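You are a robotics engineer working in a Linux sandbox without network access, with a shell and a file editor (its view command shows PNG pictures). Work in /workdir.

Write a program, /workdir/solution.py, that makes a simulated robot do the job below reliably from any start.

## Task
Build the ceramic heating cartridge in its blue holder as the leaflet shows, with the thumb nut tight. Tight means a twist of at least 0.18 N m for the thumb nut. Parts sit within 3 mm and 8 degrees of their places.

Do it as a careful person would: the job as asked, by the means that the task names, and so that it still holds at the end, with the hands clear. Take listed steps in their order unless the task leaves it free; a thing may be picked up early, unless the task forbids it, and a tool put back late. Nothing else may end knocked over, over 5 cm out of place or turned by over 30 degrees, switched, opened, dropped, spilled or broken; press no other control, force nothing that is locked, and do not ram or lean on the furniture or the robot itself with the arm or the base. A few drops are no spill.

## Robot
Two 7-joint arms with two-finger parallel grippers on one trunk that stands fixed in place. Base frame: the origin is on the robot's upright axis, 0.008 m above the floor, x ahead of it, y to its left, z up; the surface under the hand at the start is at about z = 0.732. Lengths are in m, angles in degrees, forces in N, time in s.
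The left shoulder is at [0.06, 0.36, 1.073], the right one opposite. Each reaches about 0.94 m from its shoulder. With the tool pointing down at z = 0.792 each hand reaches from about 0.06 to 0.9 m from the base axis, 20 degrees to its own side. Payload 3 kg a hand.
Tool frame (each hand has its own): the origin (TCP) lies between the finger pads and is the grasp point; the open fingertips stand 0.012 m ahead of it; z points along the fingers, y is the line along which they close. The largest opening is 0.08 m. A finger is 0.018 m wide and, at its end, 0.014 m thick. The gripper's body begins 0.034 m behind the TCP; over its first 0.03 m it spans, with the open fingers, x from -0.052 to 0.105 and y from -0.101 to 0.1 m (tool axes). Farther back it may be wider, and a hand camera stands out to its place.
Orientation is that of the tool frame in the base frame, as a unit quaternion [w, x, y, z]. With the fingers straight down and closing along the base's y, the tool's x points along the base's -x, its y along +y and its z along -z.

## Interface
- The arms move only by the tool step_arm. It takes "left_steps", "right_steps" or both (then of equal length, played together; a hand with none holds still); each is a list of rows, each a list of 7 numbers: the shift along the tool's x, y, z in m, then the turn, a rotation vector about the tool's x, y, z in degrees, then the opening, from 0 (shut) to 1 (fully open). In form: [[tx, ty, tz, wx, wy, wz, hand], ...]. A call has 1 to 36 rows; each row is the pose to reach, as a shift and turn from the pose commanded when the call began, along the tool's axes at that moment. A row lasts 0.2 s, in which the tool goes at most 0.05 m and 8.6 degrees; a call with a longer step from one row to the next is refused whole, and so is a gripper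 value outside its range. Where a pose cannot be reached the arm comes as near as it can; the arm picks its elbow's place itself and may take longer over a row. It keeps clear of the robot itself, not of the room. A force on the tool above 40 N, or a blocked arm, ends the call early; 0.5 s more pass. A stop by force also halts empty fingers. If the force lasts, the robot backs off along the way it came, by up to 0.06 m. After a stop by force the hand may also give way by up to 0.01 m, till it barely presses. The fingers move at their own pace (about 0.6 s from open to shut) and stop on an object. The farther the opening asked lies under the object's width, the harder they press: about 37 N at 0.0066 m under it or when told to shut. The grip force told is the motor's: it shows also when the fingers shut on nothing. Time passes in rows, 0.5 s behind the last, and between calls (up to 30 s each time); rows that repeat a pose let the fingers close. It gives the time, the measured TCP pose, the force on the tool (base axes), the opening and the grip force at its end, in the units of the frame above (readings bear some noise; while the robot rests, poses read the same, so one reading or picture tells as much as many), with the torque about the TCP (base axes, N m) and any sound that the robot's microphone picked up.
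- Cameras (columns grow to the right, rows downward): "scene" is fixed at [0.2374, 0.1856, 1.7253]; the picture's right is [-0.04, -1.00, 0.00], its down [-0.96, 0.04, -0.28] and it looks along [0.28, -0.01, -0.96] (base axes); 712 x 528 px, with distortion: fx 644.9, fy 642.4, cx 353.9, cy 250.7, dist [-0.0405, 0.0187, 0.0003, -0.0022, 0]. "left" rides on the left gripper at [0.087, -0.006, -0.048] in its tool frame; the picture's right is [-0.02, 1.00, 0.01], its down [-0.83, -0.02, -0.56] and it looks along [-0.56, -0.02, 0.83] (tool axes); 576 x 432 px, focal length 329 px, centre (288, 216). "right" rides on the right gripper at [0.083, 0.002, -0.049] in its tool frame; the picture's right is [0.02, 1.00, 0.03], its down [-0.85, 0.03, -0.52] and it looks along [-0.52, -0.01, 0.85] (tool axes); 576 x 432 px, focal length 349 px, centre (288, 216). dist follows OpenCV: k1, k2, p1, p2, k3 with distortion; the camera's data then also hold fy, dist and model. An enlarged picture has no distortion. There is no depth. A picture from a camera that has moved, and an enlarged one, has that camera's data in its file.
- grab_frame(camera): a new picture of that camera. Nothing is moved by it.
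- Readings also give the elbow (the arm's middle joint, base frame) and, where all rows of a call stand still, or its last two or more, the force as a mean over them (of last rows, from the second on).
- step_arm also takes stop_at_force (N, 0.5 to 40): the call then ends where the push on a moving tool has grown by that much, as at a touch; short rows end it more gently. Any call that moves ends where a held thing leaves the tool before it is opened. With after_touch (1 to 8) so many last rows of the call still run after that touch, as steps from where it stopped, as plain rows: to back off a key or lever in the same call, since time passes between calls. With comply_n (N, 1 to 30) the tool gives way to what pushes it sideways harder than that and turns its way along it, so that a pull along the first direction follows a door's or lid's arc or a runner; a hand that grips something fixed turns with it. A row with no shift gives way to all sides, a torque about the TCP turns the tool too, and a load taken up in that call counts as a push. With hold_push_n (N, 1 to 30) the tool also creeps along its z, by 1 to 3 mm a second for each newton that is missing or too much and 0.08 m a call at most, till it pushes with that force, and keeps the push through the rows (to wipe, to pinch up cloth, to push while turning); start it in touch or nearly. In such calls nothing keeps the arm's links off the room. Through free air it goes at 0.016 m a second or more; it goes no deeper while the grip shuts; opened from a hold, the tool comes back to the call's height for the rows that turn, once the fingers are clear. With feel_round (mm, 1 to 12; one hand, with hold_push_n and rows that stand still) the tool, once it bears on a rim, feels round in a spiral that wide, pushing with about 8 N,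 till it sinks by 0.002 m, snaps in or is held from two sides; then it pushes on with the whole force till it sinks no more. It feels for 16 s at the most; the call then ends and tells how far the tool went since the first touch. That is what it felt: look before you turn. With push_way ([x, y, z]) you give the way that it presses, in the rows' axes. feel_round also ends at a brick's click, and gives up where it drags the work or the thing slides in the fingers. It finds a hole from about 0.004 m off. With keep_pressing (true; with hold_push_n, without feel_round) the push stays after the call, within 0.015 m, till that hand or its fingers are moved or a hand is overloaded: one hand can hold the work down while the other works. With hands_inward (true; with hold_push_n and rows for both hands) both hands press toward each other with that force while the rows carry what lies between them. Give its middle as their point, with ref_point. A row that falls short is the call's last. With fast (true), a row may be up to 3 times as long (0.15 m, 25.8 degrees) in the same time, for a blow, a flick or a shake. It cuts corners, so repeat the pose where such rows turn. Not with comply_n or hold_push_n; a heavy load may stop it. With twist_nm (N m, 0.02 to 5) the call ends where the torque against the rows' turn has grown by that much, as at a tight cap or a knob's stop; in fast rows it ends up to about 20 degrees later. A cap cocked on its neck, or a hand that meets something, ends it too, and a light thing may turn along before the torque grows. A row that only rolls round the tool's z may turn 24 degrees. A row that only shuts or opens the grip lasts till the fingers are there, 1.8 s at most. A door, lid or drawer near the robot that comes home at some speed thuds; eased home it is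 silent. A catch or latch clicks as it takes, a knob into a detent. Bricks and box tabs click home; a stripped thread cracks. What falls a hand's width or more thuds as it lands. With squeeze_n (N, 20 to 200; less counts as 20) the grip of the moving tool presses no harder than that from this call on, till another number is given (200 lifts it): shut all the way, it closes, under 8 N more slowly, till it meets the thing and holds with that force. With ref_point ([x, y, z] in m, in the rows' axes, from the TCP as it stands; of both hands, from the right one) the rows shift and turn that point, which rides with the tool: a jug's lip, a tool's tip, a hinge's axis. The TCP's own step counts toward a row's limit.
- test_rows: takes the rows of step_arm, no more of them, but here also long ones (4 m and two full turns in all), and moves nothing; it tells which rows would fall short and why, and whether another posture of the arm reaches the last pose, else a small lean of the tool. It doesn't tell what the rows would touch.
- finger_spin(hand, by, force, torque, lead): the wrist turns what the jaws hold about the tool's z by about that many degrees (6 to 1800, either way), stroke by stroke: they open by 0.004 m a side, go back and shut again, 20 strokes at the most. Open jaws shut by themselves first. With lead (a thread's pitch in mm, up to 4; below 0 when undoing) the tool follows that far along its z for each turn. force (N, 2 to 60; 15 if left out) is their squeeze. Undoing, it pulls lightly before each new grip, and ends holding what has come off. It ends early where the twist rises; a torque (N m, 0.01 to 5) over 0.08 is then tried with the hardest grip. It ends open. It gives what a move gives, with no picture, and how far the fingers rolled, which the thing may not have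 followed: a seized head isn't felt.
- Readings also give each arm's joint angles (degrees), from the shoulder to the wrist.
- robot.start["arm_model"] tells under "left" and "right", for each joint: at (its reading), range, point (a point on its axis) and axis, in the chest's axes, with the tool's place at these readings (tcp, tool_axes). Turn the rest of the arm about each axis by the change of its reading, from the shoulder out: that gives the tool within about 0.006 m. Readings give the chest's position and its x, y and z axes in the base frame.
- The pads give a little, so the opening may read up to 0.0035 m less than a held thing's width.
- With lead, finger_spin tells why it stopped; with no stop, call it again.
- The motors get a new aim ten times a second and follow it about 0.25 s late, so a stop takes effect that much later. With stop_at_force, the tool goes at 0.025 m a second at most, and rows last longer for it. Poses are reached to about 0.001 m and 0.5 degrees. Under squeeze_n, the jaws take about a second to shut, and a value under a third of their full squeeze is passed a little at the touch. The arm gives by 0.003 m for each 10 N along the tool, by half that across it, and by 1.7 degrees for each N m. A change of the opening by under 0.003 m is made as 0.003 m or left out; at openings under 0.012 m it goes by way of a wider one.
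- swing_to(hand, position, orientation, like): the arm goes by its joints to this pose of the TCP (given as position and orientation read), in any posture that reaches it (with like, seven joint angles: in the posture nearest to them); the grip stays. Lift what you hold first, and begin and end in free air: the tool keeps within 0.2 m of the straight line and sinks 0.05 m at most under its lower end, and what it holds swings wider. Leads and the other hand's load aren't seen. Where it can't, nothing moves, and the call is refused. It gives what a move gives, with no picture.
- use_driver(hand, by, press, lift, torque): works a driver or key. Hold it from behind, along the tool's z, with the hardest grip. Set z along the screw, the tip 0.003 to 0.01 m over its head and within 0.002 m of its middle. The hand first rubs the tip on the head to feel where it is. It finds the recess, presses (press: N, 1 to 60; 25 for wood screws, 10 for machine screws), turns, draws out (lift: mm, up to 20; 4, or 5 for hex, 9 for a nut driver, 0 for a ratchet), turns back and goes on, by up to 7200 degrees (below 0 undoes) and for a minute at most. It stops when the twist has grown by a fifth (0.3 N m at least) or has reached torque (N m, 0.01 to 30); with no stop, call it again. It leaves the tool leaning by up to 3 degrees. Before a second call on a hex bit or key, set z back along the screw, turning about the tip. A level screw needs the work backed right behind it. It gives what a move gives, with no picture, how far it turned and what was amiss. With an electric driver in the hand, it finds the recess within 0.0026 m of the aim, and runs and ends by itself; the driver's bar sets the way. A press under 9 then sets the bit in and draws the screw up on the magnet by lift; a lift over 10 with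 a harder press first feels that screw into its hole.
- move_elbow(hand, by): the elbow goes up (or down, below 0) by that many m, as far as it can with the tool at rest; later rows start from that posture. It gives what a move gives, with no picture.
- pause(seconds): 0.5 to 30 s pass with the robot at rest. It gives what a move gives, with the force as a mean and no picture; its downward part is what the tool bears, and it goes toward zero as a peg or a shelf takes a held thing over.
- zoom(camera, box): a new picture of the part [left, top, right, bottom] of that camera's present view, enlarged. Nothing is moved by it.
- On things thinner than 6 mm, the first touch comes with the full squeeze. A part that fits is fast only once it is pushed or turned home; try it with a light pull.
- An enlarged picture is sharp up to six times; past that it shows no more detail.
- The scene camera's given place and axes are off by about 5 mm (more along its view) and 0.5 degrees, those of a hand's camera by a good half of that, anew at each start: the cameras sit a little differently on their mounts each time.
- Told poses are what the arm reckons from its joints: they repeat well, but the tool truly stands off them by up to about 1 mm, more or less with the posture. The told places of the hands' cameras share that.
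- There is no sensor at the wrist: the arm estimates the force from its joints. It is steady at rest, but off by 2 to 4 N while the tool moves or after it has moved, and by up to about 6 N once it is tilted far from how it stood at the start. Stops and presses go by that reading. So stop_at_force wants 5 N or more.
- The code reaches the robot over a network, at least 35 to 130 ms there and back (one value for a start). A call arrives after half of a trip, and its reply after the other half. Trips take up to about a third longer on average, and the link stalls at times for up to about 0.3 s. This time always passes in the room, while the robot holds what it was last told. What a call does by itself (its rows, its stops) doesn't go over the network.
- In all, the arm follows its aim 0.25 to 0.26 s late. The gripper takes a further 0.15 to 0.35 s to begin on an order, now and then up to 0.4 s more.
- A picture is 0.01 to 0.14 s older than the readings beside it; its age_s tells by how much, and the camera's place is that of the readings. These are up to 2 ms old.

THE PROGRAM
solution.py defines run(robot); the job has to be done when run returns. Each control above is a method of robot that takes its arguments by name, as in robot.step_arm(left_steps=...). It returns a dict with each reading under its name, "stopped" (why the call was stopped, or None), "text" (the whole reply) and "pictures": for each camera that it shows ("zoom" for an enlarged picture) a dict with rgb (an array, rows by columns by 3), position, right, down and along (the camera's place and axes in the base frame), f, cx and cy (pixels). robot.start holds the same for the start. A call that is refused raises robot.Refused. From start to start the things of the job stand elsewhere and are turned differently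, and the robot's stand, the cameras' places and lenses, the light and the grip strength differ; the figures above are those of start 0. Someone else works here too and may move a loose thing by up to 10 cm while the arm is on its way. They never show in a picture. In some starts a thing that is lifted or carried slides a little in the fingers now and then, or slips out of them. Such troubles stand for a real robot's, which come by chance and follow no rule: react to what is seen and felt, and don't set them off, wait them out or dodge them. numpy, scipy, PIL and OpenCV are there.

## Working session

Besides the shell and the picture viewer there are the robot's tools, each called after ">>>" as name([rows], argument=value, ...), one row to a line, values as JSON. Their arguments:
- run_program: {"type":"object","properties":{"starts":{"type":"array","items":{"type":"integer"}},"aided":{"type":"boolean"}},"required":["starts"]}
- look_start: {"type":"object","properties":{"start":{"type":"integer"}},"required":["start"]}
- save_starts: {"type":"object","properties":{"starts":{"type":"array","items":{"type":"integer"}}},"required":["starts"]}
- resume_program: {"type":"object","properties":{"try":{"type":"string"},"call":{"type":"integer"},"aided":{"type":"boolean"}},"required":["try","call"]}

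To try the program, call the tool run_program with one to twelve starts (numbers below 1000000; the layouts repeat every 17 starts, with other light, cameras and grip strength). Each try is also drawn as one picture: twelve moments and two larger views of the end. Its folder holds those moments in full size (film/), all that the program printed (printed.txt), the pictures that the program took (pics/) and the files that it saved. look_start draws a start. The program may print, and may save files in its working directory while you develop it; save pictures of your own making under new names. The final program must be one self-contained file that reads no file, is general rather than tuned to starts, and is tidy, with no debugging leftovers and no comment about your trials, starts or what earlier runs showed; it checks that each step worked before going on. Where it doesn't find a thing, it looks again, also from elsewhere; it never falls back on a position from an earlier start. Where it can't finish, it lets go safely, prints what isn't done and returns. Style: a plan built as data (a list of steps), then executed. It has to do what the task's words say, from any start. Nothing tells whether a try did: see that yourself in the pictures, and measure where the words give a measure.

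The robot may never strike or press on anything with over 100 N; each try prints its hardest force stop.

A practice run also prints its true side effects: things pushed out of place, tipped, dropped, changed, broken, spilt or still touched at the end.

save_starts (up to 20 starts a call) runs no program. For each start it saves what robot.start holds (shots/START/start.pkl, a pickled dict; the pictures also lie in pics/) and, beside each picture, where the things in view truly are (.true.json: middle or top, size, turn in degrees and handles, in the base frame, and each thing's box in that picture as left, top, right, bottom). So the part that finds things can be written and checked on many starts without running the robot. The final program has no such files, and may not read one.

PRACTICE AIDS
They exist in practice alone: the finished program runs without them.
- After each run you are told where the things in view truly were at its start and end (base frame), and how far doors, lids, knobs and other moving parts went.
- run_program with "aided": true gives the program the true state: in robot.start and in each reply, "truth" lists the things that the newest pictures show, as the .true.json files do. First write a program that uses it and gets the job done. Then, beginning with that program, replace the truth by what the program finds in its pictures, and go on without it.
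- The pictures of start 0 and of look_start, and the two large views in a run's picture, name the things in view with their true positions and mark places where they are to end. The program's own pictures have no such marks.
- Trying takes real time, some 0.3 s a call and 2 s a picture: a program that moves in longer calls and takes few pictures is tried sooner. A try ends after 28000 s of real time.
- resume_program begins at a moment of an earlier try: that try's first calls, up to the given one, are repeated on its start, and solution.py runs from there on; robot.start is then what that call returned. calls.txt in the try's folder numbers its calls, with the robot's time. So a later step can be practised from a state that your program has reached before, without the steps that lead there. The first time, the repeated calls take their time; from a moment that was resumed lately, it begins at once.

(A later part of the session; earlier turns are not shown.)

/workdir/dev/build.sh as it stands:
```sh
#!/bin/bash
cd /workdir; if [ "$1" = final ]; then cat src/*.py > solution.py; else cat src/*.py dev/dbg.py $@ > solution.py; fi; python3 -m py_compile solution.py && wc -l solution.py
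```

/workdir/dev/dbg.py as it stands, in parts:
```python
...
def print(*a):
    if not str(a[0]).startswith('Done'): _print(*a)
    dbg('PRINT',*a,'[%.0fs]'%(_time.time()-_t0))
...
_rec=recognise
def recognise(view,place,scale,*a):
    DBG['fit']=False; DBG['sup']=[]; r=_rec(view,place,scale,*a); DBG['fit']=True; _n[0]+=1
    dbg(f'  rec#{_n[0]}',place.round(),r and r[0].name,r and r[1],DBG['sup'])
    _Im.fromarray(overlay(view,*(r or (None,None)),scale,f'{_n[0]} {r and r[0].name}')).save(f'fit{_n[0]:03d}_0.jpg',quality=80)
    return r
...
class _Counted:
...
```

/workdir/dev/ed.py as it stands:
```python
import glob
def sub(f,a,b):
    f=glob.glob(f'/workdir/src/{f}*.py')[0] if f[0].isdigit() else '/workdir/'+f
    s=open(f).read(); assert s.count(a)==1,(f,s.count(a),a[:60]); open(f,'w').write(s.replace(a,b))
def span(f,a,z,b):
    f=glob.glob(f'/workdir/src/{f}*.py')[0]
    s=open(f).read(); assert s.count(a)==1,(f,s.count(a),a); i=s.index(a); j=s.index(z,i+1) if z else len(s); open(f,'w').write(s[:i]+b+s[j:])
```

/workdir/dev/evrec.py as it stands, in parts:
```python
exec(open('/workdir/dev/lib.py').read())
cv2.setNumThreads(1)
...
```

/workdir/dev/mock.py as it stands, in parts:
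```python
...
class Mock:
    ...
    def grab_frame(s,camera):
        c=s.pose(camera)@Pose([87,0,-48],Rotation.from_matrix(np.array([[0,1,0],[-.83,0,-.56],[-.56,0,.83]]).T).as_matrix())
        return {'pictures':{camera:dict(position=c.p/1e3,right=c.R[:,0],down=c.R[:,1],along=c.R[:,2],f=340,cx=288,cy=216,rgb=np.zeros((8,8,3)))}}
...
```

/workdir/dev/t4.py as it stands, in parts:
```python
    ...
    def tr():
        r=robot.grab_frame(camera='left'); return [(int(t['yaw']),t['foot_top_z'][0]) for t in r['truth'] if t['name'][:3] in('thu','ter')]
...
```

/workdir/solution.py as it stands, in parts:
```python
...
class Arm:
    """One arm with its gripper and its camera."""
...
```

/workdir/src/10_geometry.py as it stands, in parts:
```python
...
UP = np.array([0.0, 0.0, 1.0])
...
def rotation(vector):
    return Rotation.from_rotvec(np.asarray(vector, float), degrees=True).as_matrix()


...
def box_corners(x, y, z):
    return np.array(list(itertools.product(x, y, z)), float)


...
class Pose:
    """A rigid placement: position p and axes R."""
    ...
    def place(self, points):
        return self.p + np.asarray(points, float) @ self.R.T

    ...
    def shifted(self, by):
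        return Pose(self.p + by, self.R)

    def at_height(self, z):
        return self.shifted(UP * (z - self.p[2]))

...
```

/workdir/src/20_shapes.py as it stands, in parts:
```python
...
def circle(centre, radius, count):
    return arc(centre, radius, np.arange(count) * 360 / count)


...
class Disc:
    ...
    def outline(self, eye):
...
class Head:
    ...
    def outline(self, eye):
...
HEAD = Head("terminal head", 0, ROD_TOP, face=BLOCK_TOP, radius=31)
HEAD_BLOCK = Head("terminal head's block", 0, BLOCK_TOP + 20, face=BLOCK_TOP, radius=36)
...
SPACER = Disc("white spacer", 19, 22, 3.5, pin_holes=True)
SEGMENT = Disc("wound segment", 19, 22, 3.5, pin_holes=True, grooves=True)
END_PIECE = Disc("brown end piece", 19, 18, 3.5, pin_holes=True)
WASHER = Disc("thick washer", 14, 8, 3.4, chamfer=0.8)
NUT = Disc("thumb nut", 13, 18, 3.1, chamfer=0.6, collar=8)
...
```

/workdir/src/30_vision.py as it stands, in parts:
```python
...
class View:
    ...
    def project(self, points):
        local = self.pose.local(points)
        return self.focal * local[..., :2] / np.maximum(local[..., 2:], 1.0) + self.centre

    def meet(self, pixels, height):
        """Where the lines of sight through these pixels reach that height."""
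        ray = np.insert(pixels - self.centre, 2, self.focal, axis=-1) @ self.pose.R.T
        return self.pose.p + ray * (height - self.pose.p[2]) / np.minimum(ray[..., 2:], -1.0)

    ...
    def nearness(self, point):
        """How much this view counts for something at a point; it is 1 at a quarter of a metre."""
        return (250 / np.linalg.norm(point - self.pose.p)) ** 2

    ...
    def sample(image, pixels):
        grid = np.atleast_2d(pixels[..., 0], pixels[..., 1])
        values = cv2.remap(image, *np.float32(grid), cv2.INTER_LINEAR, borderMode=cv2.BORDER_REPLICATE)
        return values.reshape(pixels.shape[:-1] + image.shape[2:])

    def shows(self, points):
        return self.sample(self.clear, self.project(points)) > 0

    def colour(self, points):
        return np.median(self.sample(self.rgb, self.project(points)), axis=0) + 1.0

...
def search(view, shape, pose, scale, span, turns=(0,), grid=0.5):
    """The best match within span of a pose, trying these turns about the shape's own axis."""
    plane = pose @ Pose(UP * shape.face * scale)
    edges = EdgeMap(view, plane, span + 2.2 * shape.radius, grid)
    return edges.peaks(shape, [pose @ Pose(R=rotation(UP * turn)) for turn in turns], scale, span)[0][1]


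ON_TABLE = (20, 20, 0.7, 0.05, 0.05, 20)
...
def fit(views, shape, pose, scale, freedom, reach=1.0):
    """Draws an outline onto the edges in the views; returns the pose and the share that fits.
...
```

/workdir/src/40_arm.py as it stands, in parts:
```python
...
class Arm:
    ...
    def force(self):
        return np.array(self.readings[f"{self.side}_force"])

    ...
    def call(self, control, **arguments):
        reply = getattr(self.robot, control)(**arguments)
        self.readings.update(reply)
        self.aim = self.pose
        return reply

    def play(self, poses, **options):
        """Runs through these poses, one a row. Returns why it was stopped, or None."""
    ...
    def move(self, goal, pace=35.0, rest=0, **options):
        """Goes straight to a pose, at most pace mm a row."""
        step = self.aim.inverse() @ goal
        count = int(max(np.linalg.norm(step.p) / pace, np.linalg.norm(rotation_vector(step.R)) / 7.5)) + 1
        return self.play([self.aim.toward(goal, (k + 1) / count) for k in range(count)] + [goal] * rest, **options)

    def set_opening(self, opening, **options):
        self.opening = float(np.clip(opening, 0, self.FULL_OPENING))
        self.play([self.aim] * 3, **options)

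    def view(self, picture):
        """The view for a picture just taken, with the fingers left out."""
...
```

View /tmp/m.png

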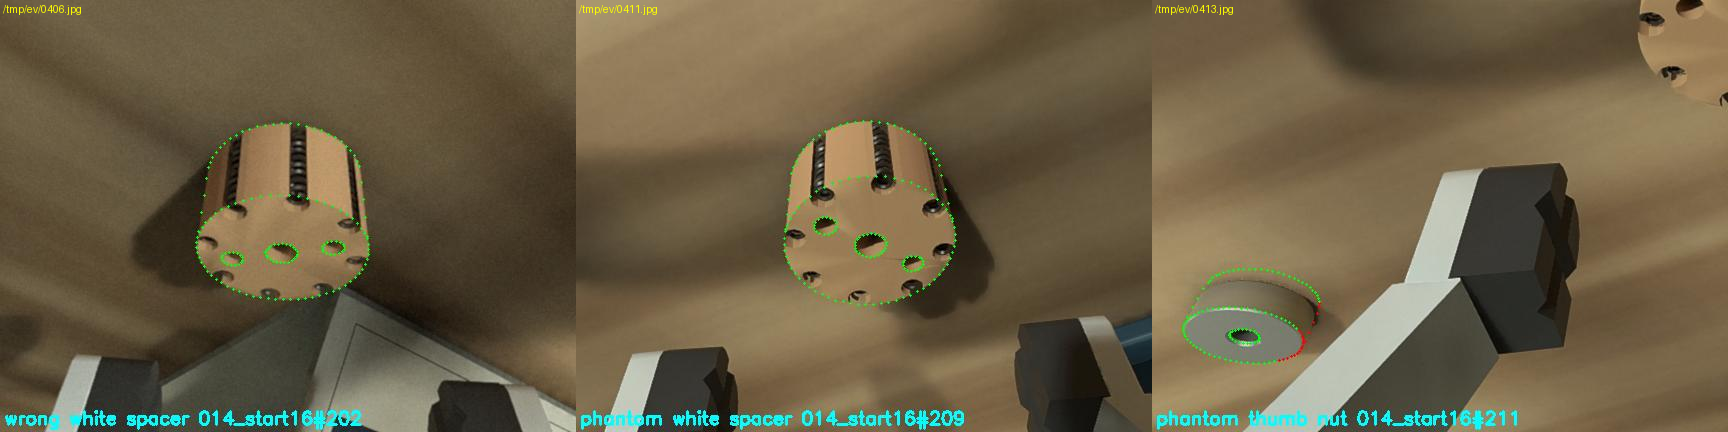

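```bash
cd /workdir && python3 - <<'E'
import sys; sys.path.insert(0,'/workdir/dev')
from ed import *
span('32','def recognise',None,'''def has_grooves(view, face, scale):
    """Whether the face of a ceramic piece shows the eight dark notches of a winding."""
    spots = circle([0, 0, 0], 16.2, 16)[:, None, :3] + box_corners((-1, 0, 1), (-1, 0, 1), (0,)) * 1.2
    darkest = np.log(view.sample(view.rgb, view.project(face.place(spots * scale)))[..., 1].min(axis=1) + 20.0)
    return np.median(darkest[::2] - darkest[1::2]) > 0.25


def recognise(view, place, scale, span=24):
    """The kind and pose of the part that stands near a place, or None."""
    def trial(shape, guess):
        pose, support = fit([view], shape, guess, scale, ON_TABLE, 1.5)
        in_view = view.shows(view.outline(shape, pose, scale)[0]).mean()
        return support * in_view - 0.04 * abs(pose.p[2] - place[2]), shape, pose

    def in_line(other):
        """Tries another shape, with its face on the same line of sight."""
        middle = view.meet(view.project(face.p), place[2] + other.face * scale)
        return trial(other, Pose(middle, face.R).at_height(place[2]))

    def likelier(coloured, pale, tint):
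        by_shape = 2 * np.clip(view.nearness(place), 0.6, 4) * (coloured[0] - pale[0])
        return coloured if np.clip(tint - 0.2, -0.2, 0.7) + by_shape > 0 else pale

    def tone(frame, radius):
        return np.log(view.colour(frame.place(circle([0, 0, 0], radius * scale, 36)[:, :3])) + 8)

    turns = range(0, 180, 8)
    merit, shape, pose = max(
        (trial(shape, search(view, shape, Pose(place), scale, span, (0,) if shape in (WASHER, NUT) else turns, 0.8))
         for shape in (SPACER, END_PIECE, WASHER, NUT, HEAD_BLOCK)), key=lambda result: result[0])
    face = pose @ Pose(UP * shape.face * scale)
    (red, green, blue), wood = tone(face, 7.5), tone(pose, shape.radius + 16)
    if shape is HEAD_BLOCK:
        shape = HEAD
    elif not shape.pin_holes:
        merit, shape, pose = likelier(in_line(NUT), in_line(WASHER), green - blue)
    elif has_grooves(view, face, scale):
        merit, shape, pose = in_line(SEGMENT)
    else:
        merit, shape, pose = likelier(in_line(END_PIECE), in_line(SPACER), red - blue - 0.7 * (green - wood[1]))
    return (shape, pose) if merit > 0.47 else None
''')
E
OMP_NUM_THREADS=1 python3 dev/evrec.py 100 | grep -v "^miss"; dev/build.sh
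```

```text
Counter({'ok': 385, 'none': 295, 'miss': 56, 'wrong': 4, 'phantom': 1})
terminal head [0.54 0.59 0.63 0.82]
wound segment [0.56 0.69 0.76 0.96]
brown end piece [0.75 0.76 0.8  0.97]
white spacer [0.65 0.77 0.91 0.98]
thumb nut [0.54 0.58 0.65 0.75]
thick washer [0.5  0.57 0.59 0.66]
none [0.24 0.39 0.43 0.92]
phantom 014_start16#209 wound segment [] [0.85, 0.33, 0.24, 0.19, 0.13, 0.92]
wrong d17#31 white spacer ['brown end piece'] [0.83, 0.99, 0.17, 0.18, 0.1, 0.99, 0.83]
wrong d22#29 thick washer ['thumb nut'] [0.23, 0.2, 0.6, 0.65, 0.18, 0.65, 0.62]
wrong d25#5 white spacer ['brown end piece'] [0.86, 0.7, 0.23, 0.26, 0.08, 0.7, 0.86]
wrong d25#32 white spacer ['brown end piece'] [0.85, 0.67, 0.17, 0.17, 0.14, 0.67, 0.85]
1741 solution.py
```

>>> run_program(starts=[0,1,7,104,105,106,107,108])

```text
start 0: the program ran to its end; ended at 660 s after 385 calls; force stops 0; side effects: none; picture: runs/019_start0/film.png
truly, at the start (base frame, m): terminal head middle [0.581, 0.374, 0.832], turned 145.0 degrees; white spacer middle [0.455, 0.036, 0.743], turned -6.0 degrees; white spacer middle [0.549, -0.019, 0.743], turned -20.0 degrees; wound segment middle [0.642, 0.276, 0.743], turned -119.0 degrees; wound segment middle [0.456, 0.297, 0.743], turned -61.0 degrees; wound segment middle [0.594, 0.135, 0.743], turned -146.0 degrees; wound segment middle [0.675, 0.063, 0.743], turned 99.0 degrees; brown end piece middle [0.417, 0.139, 0.741], turned 7.0 degrees; thick washer middle [0.763, -0.013, 0.736], turned 139.0 degrees; thumb nut middle [0.679, 0.159, 0.741], turned 83.0 degrees
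truly, at the end (base frame, m): terminal head middle [0.539, 0.214, 0.841], turned 94.0 degrees; white spacer middle [0.539, 0.214, 0.801], turned -86.0 degrees; white spacer middle [0.539, 0.214, 0.779], turned -86.0 degrees; wound segment middle [0.54, 0.214, 0.867], turned -86.0 degrees; wound segment middle [0.539, 0.215, 0.845], turned -86.0 degrees; wound segment middle [0.539, 0.214, 0.889], turned -86.0 degrees; wound segment middle [0.539, 0.214, 0.823], turned 94.0 degrees; brown end piece middle [0.539, 0.215, 0.91], turned 94.0 degrees; thick washer middle [0.539, 0.214, 0.923], turned 142.0 degrees; thumb nut middle [0.539, 0.214, 0.936], turned -164.0 degrees; round cover middle [0.694, -0.411, 0.898], turned -88.0 degrees; small boiler middle [0.705, -0.41, 0.808], turned -88.0 degrees; cartridge leaflet middle [0.851, 0.294, 0.868], turned -84.0 degrees

start 1: the program ran to its end; ended at 745 s after 428 calls; force stops 0; side effects: none; picture: runs/019_start1/film.png
truly, at the start (base frame, m): terminal head middle [0.487, 0.299, 0.844], turned 32.0 degrees; white spacer middle [0.526, 0.437, 0.749], turned 0.0 degrees; white spacer middle [0.652, 0.352, 0.749], turned -136.0 degrees; wound segment middle [0.445, 0.01, 0.749], turned -142.0 degrees; wound segment middle [0.585, 0.115, 0.749], turned 157.0 degrees; wound segment middle [0.445, 0.42, 0.749], turned -104.0 degrees; wound segment middle [0.631, 0.146, 0.749], turned -117.0 degrees; brown end piece middle [0.588, 0.486, 0.747], turned -3.0 degrees; thick washer middle [0.708, 0.016, 0.742], turned 120.0 degrees; thumb nut middle [0.356, 0.538, 0.747], turned 14.0 degrees; round cover middle [0.83, -0.276, 0.904], turned -79.0 degrees; copper short element middle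 [0.879, -0.063, 0.804], turned -79.0 degrees
truly, at the end (base frame, m): terminal head middle [0.58, 0.317, 0.852], turned 99.0 degrees; white spacer middle [0.58, 0.317, 0.787], turned -82.0 degrees; white spacer middle [0.581, 0.316, 0.811], turned -81.0 degrees; wound segment middle [0.581, 0.316, 0.834], turned -81.0 degrees; wound segment middle [0.58, 0.316, 0.881], turned 99.0 degrees; wound segment middle [0.581, 0.316, 0.858], turned -82.0 degrees; wound segment middle [0.581, 0.316, 0.904], turned -82.0 degrees; brown end piece middle [0.581, 0.317, 0.926], turned -81.0 degrees; thick washer middle [0.581, 0.317, 0.939], turned 113.0 degrees; thumb nut middle [0.58, 0.317, 0.953], turned -80.0 degrees; cartridge leaflet middle [0.847, 0.398, 0.88], turned -79.0 degrees

start 7: the program ran to its end; ended at 1323 s after 626 calls; force stops 0; side effects: none; picture: runs/019_start7/film.png
truly, at the start (base frame, m): terminal head middle [0.707, 0.321, 0.843], turned 66.0 degrees; white spacer middle [0.738, 0.033, 0.756], turned 140.0 degrees; white spacer middle [0.723, -0.222, 0.756], turned 104.0 degrees; wound segment middle [0.742, 0.122, 0.756], turned 75.0 degrees; wound segment middle [0.632, -0.074, 0.756], turned -64.0 degrees; wound segment middle [0.69, 0.185, 0.756], turned -88.0 degrees; wound segment middle [0.737, -0.078, 0.756], turned 2.0 degrees; brown end piece middle [0.62, -0.144, 0.754], turned -106.0 degrees; thick washer middle [0.391, -0.101, 0.749], turned 158.0 degrees; thumb nut middle [0.451, -0.009, 0.754], turned 100.0 degrees; copper short element middle [0.78, -0.406, 0.81], turned -101.0 degrees; small boiler middle [0.666, -0.589, 0.82], turned -101.0 degrees; cartridge leaflet middle [0.94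, 0.01, 0.887], turned -97.0 degrees
truly, at the end (base frame, m): terminal head middle [0.642, 0.057, 0.851], turned 77.0 degrees; white spacer middle [0.643, 0.057, 0.812], turned 77.0 degrees; white spacer middle [0.642, 0.057, 0.791], turned 76.0 degrees; wound segment middle [0.642, 0.056, 0.834], turned -104.0 degrees; brown end piece middle [0.641, 0.056, 0.918], turned -104.0 degrees; thick washer middle [0.642, 0.056, 0.931], turned 154.0 degrees; thumb nut middle [0.642, 0.057, 0.944], turned -69.0 degrees; round cover middle [0.655, -0.587, 0.909], turned -101.0 degrees; cartridge leaflet middle [0.94, 0.01, 0.887], turned -97.0 degrees; small boiler middle [0.666, -0.589, 0.82], turned -101.0 degrees; copper short element middle [0.78, -0.406, 0.81], turned -101.0 degrees
Trouble with 'put a wound segment on the rod': the wound segment is not in the fingers
Trouble with 'put a wound segment on the rod': the wound segment is not in the fingers
Trouble with 'put a thick washer on the rod': the thick washer is not in the fingers
Trouble with 'screw the thumb nut tight': the thumb nut is not tight
Trouble with 'screw the thumb nut tight': the thumb nut is not tight
Trouble with 'screw the thumb nut tight': the thumb nut is not tight
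Trouble with 'screw the thumb nut tight': the thumb nut is not tight
Not done: screw the thumb nut tight; take the hands away

start 104: the program ran to its end; ended at 434 s after 324 calls; force stops 0; side effects: none; picture: runs/019_start104/film.png
truly, at the start (base frame, m): terminal head middle [0.452, 0.193, 0.834], turned 123.0 degrees; white spacer middle [0.613, -0.2, 0.742], turned 119.0 degrees; white spacer middle [0.587, 0.015, 0.742], turned 167.0 degrees; wound segment middle [0.416, 0.141, 0.742], turned 167.0 degrees; wound segment middle [0.494, -0.156, 0.742], turned -136.0 degrees; wound segment middle [0.509, 0.124, 0.742], turned -106.0 degrees; wound segment middle [0.652, 0.436, 0.742], turned 6.0 degrees; brown end piece middle [0.691, 0.251, 0.74], turned -175.0 degrees; thick washer middle [0.691, 0.142, 0.735], turned 58.0 degrees; thumb nut middle [0.683, 0.324, 0.74], turned 81.0 degrees; copper short element middle [0.767, -0.294, 0.796], turned -99.0 degrees
truly, at the end (base frame, m): terminal head middle [0.617, 0.166, 0.842], turned 81.0 degrees; white spacer middle [0.617, 0.167, 0.779], turned 80.0 degrees; white spacer middle [0.618, 0.167, 0.802], turned 80.0 degrees; wound segment middle [0.617, 0.166, 0.892], turned 81.0 degrees; wound segment middle [0.618, 0.167, 0.824], turned -99.0 degrees; wound segment middle [0.617, 0.166, 0.847], turned -103.0 degrees; wound segment middle [0.617, 0.165, 0.87], turned 82.0 degrees; brown end piece middle [0.617, 0.167, 0.913], turned -99.0 degrees; thick washer middle [0.691, 0.142, 0.735], turned 58.0 degrees; round cover middle [0.647, -0.477, 0.895], turned -99.0 degrees; cartridge leaflet middle [0.939, 0.195, 0.871], turned -96.0 degrees; small boiler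 middle [0.657, -0.479, 0.806], turned -99.0 degrees; copper short element middle [0.767, -0.294, 0.796], turned -99.0 degrees
Trouble with 'put a thick washer on the rod': no thick washer is in sight
Trouble with 'put a thick washer on the rod': no thick washer is in sight
Trouble with 'put a thick washer on the rod': no thick washer is in sight
Trouble with 'put a thick washer on the rod': no thick washer is in sight
Not done: put a thick washer on the rod; put a thumb nut on the rod; screw the thumb nut tight; take the hands away

start 105: the program ran to its end; ended at 739 s after 481 calls; force stops 0; side effects: none; picture: runs/019_start105/film.png
truly, at the start (base frame, m): terminal head middle [0.639, 0.379, 0.841], turned -13.0 degrees; white spacer middle [0.454, 0.081, 0.756], turned -14.0 degrees; white spacer middle [0.691, 0.321, 0.756], turned 24.0 degrees; wound segment middle [0.449, 0.169, 0.756], turned -91.0 degrees; wound segment middle [0.576, -0.037, 0.756], turned 111.0 degrees; wound segment middle [0.717, 0.091, 0.756], turned -148.0 degrees; wound segment middle [0.739, 0.005, 0.756], turned -53.0 degrees; brown end piece middle [0.741, 0.231, 0.755], turned -18.0 degrees; thick washer middle [0.676, 0.184, 0.75], turned -59.0 degrees; thumb nut middle [0.661, 0.074, 0.755], turned -155.0 degrees; copper short element middle [0.804, -0.274, 0.815], turned -94.0 degrees; cartridge leaflet middle [0.891, 0.082, 0.873], turned -100.0 degrees; small boiler middle [0.712, -0.469, 0.825], turned -94.0 degrees
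truly, at the end (base frame, m): terminal head middle [0.611, 0.169, 0.848], turned -96.0 degrees; white spacer middle [0.612, 0.168, 0.79], turned -96.0 degrees; brown end piece middle [0.612, 0.168, 0.913], turned -96.0 degrees; thick washer middle [0.612, 0.169, 0.925], turned -60.0 degrees; thumb nut middle [0.611, 0.169, 0.937], turned -15.0 degrees; round cover middle [0.701, -0.468, 0.919], turned -94.0 degrees; cartridge leaflet middle [0.891, 0.082, 0.873], turned -100.0 degrees; small boiler middle [0.712, -0.469, 0.825], turned -94.0 degrees
Trouble with 'put a white spacer on the rod': the left arm was stopped on its way: stopped in row 4 (left hand): the held thing left the tool; the commanded pose is now the measured one
Trouble with 'put a white spacer on the rod': the white spacer is not in the fingers
Trouble with 'put a thick washer on the rod': the thick washer would not go down the rod
Trouble with 'screw the thumb nut tight': the left arm has no free way to [612. 169. 966.]
Trouble with 'screw the thumb nut tight': the left arm has no free way to [612. 169. 966.]
Trouble with 'screw the thumb nut tight': the left arm has no free way to [612. 169. 966.]
Trouble with 'screw the thumb nut tight': the left arm has no free way to [612. 169. 966.]
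Not done: screw the thumb nut tight; take the hands away

start 106: the program ran to its end; ended at 617 s after 389 calls; force stops 0; side effects: none; picture: runs/019_start106/film.png
truly, at the start (base frame, m): terminal head middle [0.71, 0.404, 0.832], turned -155.0 degrees; white spacer middle [0.7, 0.234, 0.745], turned 126.0 degrees; white spacer middle [0.576, 0.053, 0.745], turned 150.0 degrees; wound segment middle [0.672, 0.484, 0.745], turned -108.0 degrees; wound segment middle [0.542, 0.466, 0.745], turned -116.0 degrees; wound segment middle [0.594, -0.019, 0.745], turned 168.0 degrees; wound segment middle [0.487, 0.245, 0.745], turned 68.0 degrees; brown end piece middle [0.543, 0.361, 0.743], turned 126.0 degrees; thick washer middle [0.409, 0.075, 0.738], turned 29.0 degrees; thumb nut middle [0.723, 0.096, 0.743], turned 99.0 degrees
truly, at the end (base frame, m): terminal head middle [0.595, 0.225, 0.84], turned -92.0 degrees; brown end piece middle [0.596, 0.225, 0.908], turned 88.0 degrees; thick washer middle [0.596, 0.226, 0.921], turned 23.0 degrees; thumb nut middle [0.595, 0.225, 0.933], turned 31.0 degrees; round cover middle [0.724, -0.405, 0.901], turned -90.0 degrees; small boiler middle [0.735, -0.405, 0.81], turned -90.0 degrees

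start 107: the program ran to its end; ended at 946 s after 497 calls; force stops 0; side effects: none; picture: runs/019_start107/film.png
truly, at the start (base frame, m): terminal head middle [0.666, 0.293, 0.845], turned -27.0 degrees; white spacer middle [0.599, 0.027, 0.758], turned 140.0 degrees; white spacer middle [0.472, 0.362, 0.758], turned -71.0 degrees; wound segment middle [0.36, -0.082, 0.758], turned -65.0 degrees; wound segment middle [0.564, -0.033, 0.758], turned -3.0 degrees; wound segment middle [0.566, 0.36, 0.758], turned -144.0 degrees; wound segment middle [0.695, 0.112, 0.758], turned -52.0 degrees; brown end piece middle [0.735, 0.378, 0.756], turned -151.0 degrees; thick washer middle [0.659, -0.043, 0.751], turned 167.0 degrees; thumb nut middle [0.406, 0.13, 0.756], turned 48.0 degrees; copper short element middle [0.762, -0.276, 0.815], turned -96.0 degrees; round cover middle [0.653, -0.467, 0.918], turned -96.0 degrees; cartridge leaflet middle [0.871, 0.03, 0.872], turned -90.0 degrees
truly, at the end (base frame, m): terminal head middle [0.584, 0.173, 0.853], turned -98.0 degrees; white spacer middle [0.585, 0.173, 0.793], turned 82.0 degrees; white spacer middle [0.585, 0.173, 0.814], turned -98.0 degrees; brown end piece middle [0.584, 0.173, 0.921], turned -98.0 degrees; thick washer middle [0.584, 0.173, 0.933], turned 164.0 degrees; thumb nut middle [0.584, 0.173, 0.946], turned 79.0 degrees; round cover middle [0.653, -0.467, 0.918], turned -96.0 degrees; small boiler middle [0.664, -0.468, 0.825], turned -96.0 degrees; cartridge leaflet middle [0.871, 0.03, 0.872], turned -90.0 degrees; copper short element middle [0.762, -0.276, 0.815], turned -96.0 degrees
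Trouble with 'put a white spacer on the rod': the white spacer is not in the fingers
Trouble with 'put a wound segment on the rod': the wound segment does not lie in the fingers as it should
Trouble with 'put a brown end piece on the rod': the left arm was stopped on its way: stopped in row 8 (left hand): the held thing left the tool; the commanded pose is now the measured one
Trouble with 'put a brown end piece on the rod': the brown end piece is not in the fingers
Trouble with 'screw the thumb nut tight': the thumb nut is not tight
Trouble with 'screw the thumb nut tight': the thumb nut is not tight
Trouble with 'screw the thumb nut tight': the thumb nut is not tight
Trouble with 'screw the thumb nut tight': the thumb nut is not tight
Not done: screw the thumb nut tight; take the hands away

start 108: the program ran to its end; ended at 829 s after 470 calls; force stops 0; side effects: none; picture: runs/019_start108/film.png
truly, at the start (base frame, m): terminal head middle [0.517, 0.45, 0.836], turned 70.0 degrees; white spacer middle [0.542, 0.193, 0.746], turned -138.0 degrees; white spacer middle [0.666, 0.256, 0.746], turned 178.0 degrees; wound segment middle [0.457, 0.244, 0.746], turned -128.0 degrees; wound segment middle [0.416, 0.45, 0.746], turned -18.0 degrees; wound segment middle [0.639, 0.026, 0.746], turned -172.0 degrees; wound segment middle [0.598, 0.526, 0.746], turned -32.0 degrees; brown end piece middle [0.814, 0.124, 0.744], turned 5.0 degrees; thick washer middle [0.576, 0.084, 0.739], turned 123.0 degrees; thumb nut middle [0.711, 0.296, 0.744], turned 66.0 degrees; copper short element middle [0.876, -0.029, 0.803], turned -76.0 degrees; round cover middle [0.839, -0.245, 0.904], turned -76.0 degrees; small boiler middle [0.849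, -0.243, 0.813], turned -76.0 degrees
truly, at the end (base frame, m): terminal head middle [0.556, 0.332, 0.844], turned 105.0 degrees; white spacer middle [0.556, 0.332, 0.782], turned -75.0 degrees; white spacer middle [0.557, 0.332, 0.804], turned 104.0 degrees; wound segment middle [0.556, 0.332, 0.87], turned -74.0 degrees; wound segment middle [0.556, 0.331, 0.848], turned -75.0 degrees; wound segment middle [0.555, 0.332, 0.892], turned 105.0 degrees; wound segment middle [0.556, 0.331, 0.826], turned 105.0 degrees; brown end piece middle [0.556, 0.332, 0.913], turned -76.0 degrees; thick washer middle [0.556, 0.331, 0.926], turned 122.0 degrees; thumb nut middle [0.556, 0.332, 0.939], turned -45.0 degrees
Trouble with 'put a wound segment on the rod': the wound segment is not in the fingers
Trouble with 'screw the thumb nut tight': the thumb nut is not tight
Trouble with 'screw the thumb nut tight': the thumb nut is not tight
```

```bash
cd /workdir; for s in 0 1 7 106 107 108; do echo == $s; grep -h "finger_spin" runs/019_start$s/log.txt | sed -E "s/.*'by': ([0-9]+).*'torque': ([0-9.]+)\} p=\[([^]]*)\].*q=\[[^]]*\]/\1 \2 [\3]/; s/'stopped.*//" | cut -c1-150; done
```

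```text
== 0
1080 0.25 [538.7 212.9 947.5]  ['fingers rolled: 1080.0', 'strokes: 7']
1080 0.25 [538.4 213.2 945.1]  ['fingers rolled: 920.0', 'strokes: 6']
1080 0.25 [539.4 213.  945.1] the twist at the wrist rose to the torque asked for ['fingers rolled: 305.0', 'strokes: 4', 
360 0.42 [538.5 213.8 944.6]  ['fingers rolled: 360.0', 'strokes: 3']
30 0.25 [539.9 214.1 945.2] the twist at the wrist rose to the torque asked for ['fingers rolled: 2.0', 'strokes: 2', 
== 1
1080 0.25 [580.2 316.4 966.6]  ['fingers rolled: 1060.0', 'strokes: 7']
1080 0.25 [580.8 317.2 963.4]  ['fingers rolled: 900.0', 'strokes: 6']
1080 0.25 [580.6 317.3 962.1] the twist at the wrist rose to the torque asked for ['fingers rolled: 674.0', 'strokes: 6', 
360 0.42 [580.  316.8 961.6]  ['fingers rolled: 360.0', 'strokes: 3']
30 0.25 [581.1 318.1 962.1] the twist at the wrist rose to the torque asked for ['fingers rolled: 2.0', 'strokes: 2', 
== 7
1080 0.25 [641.9  57.4 956.7]  ['fingers rolled: 960.0', 'strokes: 6']
1080 0.25 [642.1  56.6 953.6]  ['fingers rolled: 900.0', 'strokes: 6']
1080 0.25 [642.8  56.2 952.6] the twist at the wrist rose to the torque asked for ['fingers rolled: 405.0', 'strokes: 6', 
360 0.42 [641.3  56.1 953. ]  ['fingers rolled: 360.0', 'strokes: 3']
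30 0.25 [642.9  56.2 952.4]  ['fingers rolled: 30.0', 'strokes: 1']
1080 0.25 [641.8  55.9 953. ]  ['fingers rolled: 910.0', 'strokes: 6']
1080 0.25 [642.   56.1 951.8]  ['fingers rolled: 900.0', 'strokes: 6']
1080 0.25 [640.9  57.2 953.3] the twist at the wrist rose to the torque asked for ['fingers rolled: 724.0', 'strokes: 7', 
360 0.42 [641.5  56.2 952.2]  ['fingers rolled: 360.0', 'strokes: 3']
30 0.25 [643.3  56.1 953.4]  ['fingers rolled: 30.0', 'strokes: 1']
1080 0.25 [642.8  55.6 952.5] the twist at the wrist rose to the torque asked for ['fingers rolled: 34.0', 'strokes: 3', 
360 0.42 [642.   56.7 953.3] it turns too hard, or the strokes slip, at about 0.40 N m ['fingers rolled: 261.0', 'strokes: 4', 
30 0.25 [643.5  56.6 954.1]  ['fingers rolled: 30.0', 'strokes: 2']
1080 0.25 [642.9  55.9 954. ] the twist at the wrist rose to the torque asked for ['fingers rolled: 1.0', 'strokes: 2', 
360 0.42 [641.8  56.6 952.8]  ['fingers rolled: 360.0', 'strokes: 3']
30 0.25 [643.1  56.  952.7]  ['fingers rolled: 30.0', 'strokes: 1']
== 106
1080 0.25 [594.2 224.6 945.3]  ['fingers rolled: 1080.0', 'strokes: 7']
1080 0.25 [595.5 225.  942.2] the twist at the wrist rose to the torque asked for ['fingers rolled: 735.0', 'strokes: 7', 
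360 0.42 [594.6 225.7 941.8]  ['fingers rolled: 360.0', 'strokes: 4']
30 0.25 [594.6 225.2 942.4] the twist at the wrist rose to the torque asked for ['fingers rolled: 18.0', 'strokes: 2', 
== 107
1080 0.25 [584.7 172.4 958.6]  ['fingers rolled: 900.0', 'strokes: 6']
1080 0.25 [584.4 173.1 956.2]  ['fingers rolled: 900.0', 'strokes: 6']
1080 0.25 [584.7 172.6 955.5] the twist at the wrist rose to the torque asked for ['fingers rolled: 200.0', 'strokes: 5', 
360 0.42 [584.1 172.8 955.2] it turns too hard, or the strokes slip, at about 0.35 N m ['fingers rolled: 202.0', 'strokes: 4', 
30 0.25 [585.6 173.5 955.8]  ['fingers rolled: 30.0', 'strokes: 1']
1080 0.25 [584.4 173.4 954.3] the twist at the wrist rose to the torque asked for ['fingers rolled: 57.0', 'strokes: 2', 
360 0.42 [584.3 173.8 954.3]  ['fingers rolled: 360.0', 'strokes: 4']
30 0.25 [584.7 173.8 954.8]  ['fingers rolled: 30.0', 'strokes: 2']
1080 0.25 [584.5 173.6 954.6] the twist at the wrist rose to the torque asked for ['fingers rolled: 37.0', 'strokes: 2', 
360 0.42 [584.5 172.8 953.8]  ['fingers rolled: 360.0', 'strokes: 3']
30 0.25 [585.5 173.5 954.4]  ['fingers rolled: 30.0', 'strokes: 1']
1080 0.25 [584.9 173.  955. ] the twist at the wrist rose to the torque asked for ['fingers rolled: 28.0', 'strokes: 2', 
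360 0.42 [584.4 173.2 953.8]  ['fingers rolled: 360.0', 'strokes: 3']
30 0.25 [584.9 172.6 955.5]  ['fingers rolled: 30.0', 'strokes: 1']
== 108
1080 0.25 [555.5 330.3 950. ]  ['fingers rolled: 1080.0', 'strokes: 7']
1080 0.25 [555.7 332.7 948.1] the twist at the wrist rose to the torque asked for ['fingers rolled: 736.0', 'strokes: 6', 
360 0.42 [555.5 332.4 947.9]  ['fingers rolled: 360.0', 'strokes: 3']
30 0.25 [555.6 333.  947. ]  ['fingers rolled: 30.0', 'strokes: 2']
1080 0.25 [556.8 333.1 948.1] the twist at the wrist rose to the torque asked for ['fingers rolled: 12.0', 'strokes: 2', 
360 0.42 [555.9 332.9 946.4]  ['fingers rolled: 360.0', 'strokes: 4']
30 0.25 [554.2 332.7 946.8]  ['fingers rolled: 30.0', 'strokes: 1']
1080 0.25 [554.7 333.4 946.7] the twist at the wrist rose to the torque asked for ['fingers rolled: 1.0', 'strokes: 2', 
360 0.42 [555.2 333.1 947.7]  ['fingers rolled: 360.0', 'strokes: 4']
30 0.25 [555.  333.3 947.2] the twist at the wrist rose to the torque asked for ['fingers rolled: 2.0', 'strokes: 2', 
```

```bash
cd /workdir && cat > dev/tr.sh <<'E'
#!/bin/bash
# tr.sh run pattern before after
grep -v -E "rec#.*None None" /workdir/runs/$1/log.txt | grep -E -B${3:-6} -A${4:-0} ${5:+-m $5} "$2" | sed -E 's/np.(float|int)64//g; s/array//g; s/ +/ /g; s/q=\[[^]]*\]//; s/step_arm //; s/stopped in row ([0-9]+) \(left hand\)/STOP\1/; s/\[ /[/g; s/the commanded.*//' | cut -c1-${W:-170}
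E
chmod +x dev/tr.sh; for s in 7 105 107 108; do echo == $s; dev/tr.sh 019_start$s "Trouble.*(fingers|stopped)" 5 0; done
```

```text
== 7
#244 t=349.0 l n=2 p=[628.3 -75. 786.4] yaw -149.9 lean 44.9 w=51.3 F=[-0.9 1.2 0.1]  
#245 t=350.6 l n=5 {'stop_at_force': 8} p=[628.6 -76.2 762.8] yaw -149.9 lean 44.9 w=51.3 F=[-0.4 -0.1 1.8]  
#246 t=352.2 l n=3 p=[628.7 -76.2 762.9] yaw -149.9 lean 44.9 w=36.3 F=[-0.5 0.2 1.7]  
 fit#166 check_grip wound segment <[631.79 -74.55 745.11] yaw 116.4 z [0. 0.]> sup 0.99 moved [-0.13 -0.29 0.23]
#248 t=353.8 l n=4 p=[628.5 -75.4 808.2] yaw -150.0 lean 44.8 w=0.0 F=[0.1 0.8 0.5]  STOP4: the held thing left the tool; 
PRINT Trouble with 'put a wound segment on the rod': the wound segment is not in the fingers [280s]
--
#359 t=471.4 l n=2 p=[626.9 -63.2 786.4] yaw -44.9 lean -0.0 w=51.5 F=[0.2 3. 1.8]  
#360 t=473.0 l n=5 {'stop_at_force': 8} p=[626.6 -63.4 762.1] yaw -44.9 lean -0.0 w=51.5 F=[0.9 1.5 0.8]  
#361 t=474.8 l n=3 p=[626.6 -63.5 762.3] yaw -44.9 lean -0.1 w=36.9 F=[1. 1.5 0.7]  
 fit#218 check_grip wound segment <[626.62 -63.29 745.13] yaw 123.6 z [0. 0.]> sup 0.87 moved [-0.02 0.4 0.24]
#363 t=476.2 l n=4 p=[627. -62.7 807. ] yaw -44.9 lean -0.1 w=0.0 F=[-0.8 2.2 -2. ]  STOP4: the held thing left the tool; 
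PRINT Trouble with 'put a wound segment on the rod': the wound segment is not in the fingers [406s]
--
#449 t=563.2 l n=2 p=[390.9 -100. 782.7] yaw -74.9 lean 0.0 w=41.4 F=[-1.7 1.7 -0.2]  
#450 t=564.8 l n=5 {'stop_at_force': 8} p=[391.3 -100.3 758.2] yaw -74.9 lean -0.0 w=41.4 F=[-1.5 1.7 -0.3]  
#451 t=566.4 l n=3 p=[391.8 -100.1 758.2] yaw -74.9 lean -0.2 w=26.6 F=[-1.1 1.5 1.3]  
 fit#256 check_grip thick washer <[392.03 -100.08 745.79] yaw 0.2 z [0. 0.]> sup 0.63 moved [-0.36 1.47 0.91]
#453 t=567.8 l n=4 p=[391.7 -100.2 798.3] yaw -74.9 lean -0.2 w=0.0 F=[-1.7 2.7 0.9]  STOP4: the held thing left the tool; 
PRINT Trouble with 'put a thick washer on the rod': the thick washer is not in the fingers [501s]
== 105
#180 t=210.5 l n=5 {'stop_at_force': 8} p=[728.7 382.2 763.1] yaw -134.8 lean 45.0 w=49.9 F=[0.5 0.9 -0.7]  
#181 t=212.7 l n=3 p=[728.7 382.1 763.4] yaw -134.7 lean 44.8 w=34.8 F=[1. 0.7 1. ]  
 fit#129 check_grip white spacer <[730.73 384.27 746.85] yaw 5.2 z [-0. -0.]> sup 0.96 moved [-0.14 -0.09 0.29]
#183 t=214.3 l n=4 p=[728.2 381.8 808.4] yaw -134.7 lean 44.8 w=34.8 F=[0.5 1.4 0. ]  
#184 t=215.8 l n=21 p=[728.4 381.5 897.2] yaw -134.8 lean 45.1 w=0.0 F=[1. 2.1 0.7]  STOP4: the held thing left the tool; 
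PRINT Trouble with 'put a white spacer on the rod': the left arm was stopped on its way: STOP4: the held thing left the tool; 
#185 t=216.6 r n=1 p=[450.2 -448.8 1091.9] yaw 20.0 lean -0.0 w=80.0 F=[0.7 0.3 -1.3]  
#186 t=218.8 l n=8 p=[727.8 382. 991.7] yaw -134.9 lean 45.1 w=0.0 F=[0.9 0.9 -1.3]  
#187 t=224.2 l n=23 p=[611.6 319.6 993.5] yaw 17.7 lean 44.8 w=0.0 F=[-0.2 -1.1 -1. ]  
#188 t=227.2 l n=12 p=[589.6 309.3 807.6] yaw 45.0 lean 44.7 w=0.0 F=[0. -0.7 0.7]  
PRINT Trouble with 'put a white spacer on the rod': the white spacer is not in the fingers [169s]
== 107
#141 t=156.2 l n=2 p=[470.3 360.3 789.3] yaw -105.0 lean 44.7 w=51.5 F=[1.5 0.7 -1.3]  
#142 t=157.8 l n=5 {'stop_at_force': 8} p=[470.6 359.5 765.1] yaw -105.0 lean 44.7 w=51.5 F=[0.6 1.9 -1.5]  
#143 t=159.5 l n=3 p=[470.9 359.7 765.1] yaw -105.1 lean 44.8 w=36.6 F=[1.9 1.1 -1.9]  
 fit#114 check_grip white spacer <[471.71 362.6 746.99] yaw 108.8 z [-0. -0.]> sup 0.92 moved [0.06 -0.09 -0.02]
#145 t=161.2 l n=4 p=[470.6 359.5 810.4] yaw -104.9 lean 44.8 w=0.0 F=[1.8 0.3 -4. ]  STOP4: the held thing left the tool; 
PRINT Trouble with 'put a white spacer on the rod': the white spacer is not in the fingers [120s]
--
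#253 t=306.1 l n=3 p=[565.2 -33.2 765.3] yaw -120.1 lean -0.2 w=36.5 F=[0.4 0.5 -0.3]  
 fit#153 check_grip wound segment <[565.16 -32.92 747.08] yaw 176.7 z [-0. -0.]> sup 1.00 moved [0.15 -0.18 0.07]
#255 t=307.6 l n=4 p=[564.9 -32.5 809.9] yaw -120.1 lean -0.2 w=36.5 F=[1.2 0.3 -4.3]  
#256 t=312.6 l n=22 p=[585.2 172.4 995.8] yaw -32.8 lean -0.2 w=36.2 F=[1. 0.7 -2.5]  
 fit#154 check_grip wound segment <[582.42 174.84 975.91] yaw -99.8 z [0.01 -0.03]> sup 0.37 moved [-0.16 0.74 -1.68]
PRINT Trouble with 'put a wound segment on the rod': the wound segment does not lie in the fingers as it should [248s]
--
#318 t=381.1 l n=5 {'stop_at_force': 8} p=[734.9 377.3 760.8] yaw -44.9 lean -0.3 w=51.5 F=[2. 1. -1.3]  
#319 t=382.9 l n=3 p=[734.8 377.3 760.7] yaw -44.9 lean -0.3 w=36.5 F=[2. 0.8 -1.5]  
 fit#177 check_grip brown end piece <[734.56 377.17 747.13] yaw 29.8 z [0. -0.]> sup 1.00 moved [-0.25 0.24 0.12]
#321 t=384.3 l n=4 p=[734.8 377.4 805.6] yaw -44.9 lean -0.3 w=36.5 F=[-0.8 -2. -2.3]  
#322 t=386.4 l n=20 p=[735.8 377.2 998.3] yaw -44.9 lean -0.2 w=0.0 F=[-1. -0.9 -3.3]  STOP8: the held thing left the tool; 
PRINT Trouble with 'put a brown end piece on the rod': the left arm was stopped on its way: STOP8: the held thing left the tool; 
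#323 t=387.2 r n=1 p=[449.7 -449.5 1091.4] yaw 19.9 lean 0.2 w=80.0 F=[0.7 -0.2 -1.3]  
#324 t=387.9 l n=1 p=[735.7 377.1 1001.5] yaw -44.9 lean -0.3 w=0.0 F=[0.3 1.5 -2. ]  
#325 t=391.3 l n=14 p=[608.7 311.7 805.3] yaw -44.8 lean -0.1 w=0.0 F=[-0.8 -0.8 0. ]  
PRINT Trouble with 'put a brown end piece on the rod': the brown end piece is not in the fingers [313s]
== 108
#204 t=236.1 l n=2 p=[636.2 24.6 777.6] yaw -134.8 lean 44.7 w=51.8 F=[1.4 -2.1 0.7]  
#205 t=237.7 l n=5 {'stop_at_force': 8} p=[637. 24.8 753.1] yaw -134.8 lean 44.7 w=51.8 F=[0.7 -0.6 0.8]  
#206 t=239.3 l n=3 p=[637. 24.8 753. ] yaw -134.8 lean 44.7 w=37.0 F=[0.6 -0.5 0.9]  
 fit#143 check_grip wound segment <[638.74 27.18 735.03] yaw 7.5 z [0. -0.]> sup 0.96 moved [-0.07 -0.26 0.16]
#208 t=240.7 l n=4 p=[636.4 25. 797.4] yaw -134.9 lean 44.6 w=0.0 F=[0.8 -1.2 -0.8]  STOP4: the held thing left the tool; 
PRINT Trouble with 'put a wound segment on the rod': the wound segment is not in the fingers [197s]
```

```bash
cd /workdir && grep -n "finger_spin" runs/019_start7/calls.txt | head -4; grep -n "finger_spin" runs/019_start0/calls.txt | head -4; cat > dev/t4.py <<'E'

def run(robot):
    S=dict(robot.start); R=_Counted(robot); L=Arm(R,'left',S)
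    def tr():
        r=robot.grab_frame(camera='left'); y=[int(t['yaw']) for t in r['truth'] if t['name'][:3] in('thu','ter')]; return (y[1]-y[0])%360
    P=L.pose
    L.set_opening(0); print(L.width,L.force,S['left_finger_force'],S['left_moment'],tr())
    o=[]
    for d in [10]*10:
        r=L.call('step_arm',left_steps=[[0,0,0,0,0,float(a),0] for a in (d/2,d)])
        o.append((S['left_moment'][2],tr()))
    print(o); o=[]
    for k in range(9):
        L.play([L.aim.shifted(-UP*1.5)]); o.append((round(float(L.pose.p[2]),1),float(L.force[2])))
        L.aim=L.pose
    print(o)
E
dev/build.sh dev/t4.py
```

```text
511:511 691.6 s finger_spin
519:519 760.1 s finger_spin
527:527 823.7 s finger_spin
534:534 852.2 s finger_spin
355:355 485.8 s finger_spin
361:361 553.4 s finger_spin
367:367 596.2 s finger_spin
374:374 634.1 s finger_spin
1757 solution.py
```

>>> resume_program(try="019_start7", call=528, aided=true)

```text
start 7: the program ran to its end; ended at 844 s after 32 calls; force stops 0; side effects: cart nut is still touched; picture: runs/020_start7/film.png
truly, at the start (base frame, m): terminal head middle [0.707, 0.321, 0.843], turned 66.0 degrees; white spacer middle [0.738, 0.033, 0.756], turned 140.0 degrees; white spacer middle [0.723, -0.222, 0.756], turned 104.0 degrees; wound segment middle [0.742, 0.122, 0.756], turned 75.0 degrees; wound segment middle [0.632, -0.074, 0.756], turned -64.0 degrees; wound segment middle [0.69, 0.185, 0.756], turned -88.0 degrees; wound segment middle [0.737, -0.078, 0.756], turned 2.0 degrees; brown end piece middle [0.62, -0.144, 0.754], turned -106.0 degrees; thick washer middle [0.391, -0.101, 0.749], turned 158.0 degrees; thumb nut middle [0.451, -0.009, 0.754], turned 100.0 degrees; copper short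 element middle [0.78, -0.406, 0.81], turned -101.0 degrees; small boiler middle [0.666, -0.589, 0.82], turned -101.0 degrees; cartridge leaflet middle [0.94, 0.01, 0.887], turned -97.0 degrees
truly, at the end (base frame, m): terminal head middle [0.643, 0.056, 0.851], turned 77.0 degrees; white spacer middle [0.643, 0.057, 0.813], turned 77.0 degrees; white spacer middle [0.642, 0.056, 0.791], turned 77.0 degrees; wound segment middle [0.643, 0.056, 0.856], turned 76.0 degrees; wound segment middle [0.643, 0.056, 0.899], turned -103.0 degrees; wound segment middle [0.642, 0.056, 0.834], turned -104.0 degrees; wound segment middle [0.642, 0.056, 0.877], turned 77.0 degrees; brown end piece middle [0.643, 0.056, 0.918], turned -104.0 degrees; thick washer middle [0.643, 0.056, 0.931], turned 155.0 degrees; thumb nut middle [0.644, 0.056, 0.944], turned -91.0 degrees; round cover middle [0.655, -0.587, 0.909], turned -101.0 degrees; cartridge leaflet middle [0.94, 0.01, 0.887], turned -97.0 degrees; small boiler middle [0.666, -0.589, 0.82], turned -101.0 degrees; copper short element middle [0.78, -0.406, 0.81], turned -101.0 degrees
24.5 [-0.3  2.2  0.1] 30.6 [-0.21, -0.04, 0.01] 259
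[(0.29, 254), (0.25, 244), (0.31, 236), (0.04, 236), (-0.1, 236), (0.37, 232), (0.35, 222), (0.35, 212), (0.28, 203), (0.38, 193)]
[(952.5, 2.5), (952.5, 6.1), (952.5, 8.0), (952.5, 11.4), (952.5, 13.3), (952.4, 16.4), (952.4, 18.1), (949.1, 16.2), (949.1, 18.2)]
```

>>> resume_program(try="019_start0", call=368, aided=true)

```text
start 0: the program ran to its end; ended at 618 s after 32 calls; force stops 0; side effects: cart nut is still touched; picture: runs/021_start0/film.png
truly, at the start (base frame, m): terminal head middle [0.581, 0.374, 0.832], turned 145.0 degrees; white spacer middle [0.455, 0.036, 0.743], turned -6.0 degrees; white spacer middle [0.549, -0.019, 0.743], turned -20.0 degrees; wound segment middle [0.642, 0.276, 0.743], turned -119.0 degrees; wound segment middle [0.456, 0.297, 0.743], turned -61.0 degrees; wound segment middle [0.594, 0.135, 0.743], turned -146.0 degrees; wound segment middle [0.675, 0.063, 0.743], turned 99.0 degrees; brown end piece middle [0.417, 0.139, 0.741], turned 7.0 degrees; thick washer middle [0.763, -0.013, 0.736], turned 139.0 degrees; thumb nut middle [0.679, 0.159, 0.741], turned 83.0 degrees
truly, at the end (base frame, m): terminal head middle [0.539, 0.212, 0.841], turned 90.0 degrees; white spacer middle [0.538, 0.213, 0.801], turned -89.0 degrees; white spacer middle [0.538, 0.213, 0.779], turned -89.0 degrees; wound segment middle [0.539, 0.211, 0.868], turned -90.0 degrees; wound segment middle [0.539, 0.212, 0.846], turned -89.0 degrees; wound segment middle [0.538, 0.211, 0.89], turned -89.0 degrees; wound segment middle [0.538, 0.213, 0.823], turned 91.0 degrees; brown end piece middle [0.538, 0.211, 0.91], turned 91.0 degrees; thick washer middle [0.538, 0.21, 0.923], turned 138.0 degrees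; thumb nut middle [0.539, 0.21, 0.936], turned 151.0 degrees; round cover middle [0.694, -0.411, 0.898], turned -88.0 degrees; cartridge leaflet middle [0.851, 0.294, 0.868], turned -84.0 degrees; small boiler middle [0.705, -0.41, 0.808], turned -88.0 degrees
24.5 [ 0.9  1.5 -0.6] 37.2 [-0.21, 0.03, 0.28] 157
[(0.37, 150), (0.38, 140), (0.4, 130), (0.3, 120), (0.32, 110), (0.36, 100), (0.23, 90), (0.32, 80), (0.33, 71), (0.52, 61)]
[(945.2, 5.4), (945.4, 6.6), (945.5, -1.8), (945.5, -1.6), (945.4, 0.2), (945.6, 0.4), (945.5, 0.5), (945.5, 3.3), (945.4, 5.6)]
```

```bash
cd /workdir && cat > dev/t4.py <<'E'

def run(robot):
    S=dict(robot.start); R=_Counted(robot); L=Arm(R,'left',S)
    def tr():
        r=robot.grab_frame(camera='left'); y=[int(t['yaw']) for t in r['truth'] if t['name'][:3] in('thu','ter')]; return (y[1]-y[0])%360
    P=L.pose; o=[]
    def stroke(a,b):
        L.set_opening(34); L.move(P@Pose(R=rotation(UP*a))); L.set_opening(0); m0=S['left_moment'][2]
        L.move(P@Pose(R=rotation(UP*b))); o.append(f"{tr()}: {m0} {S['left_moment'][2]} w{L.width:.1f}"+''.join(l for l in S['text'].split('\n') if 'heard' in l))
    for k in range(2): stroke(30,-60)
    for k in range(18): stroke(0,28)
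    print(S['left_finger_force'],' | '.join(o))
E
dev/build.sh dev/t4.py
```

```text
1753 solution.py
```

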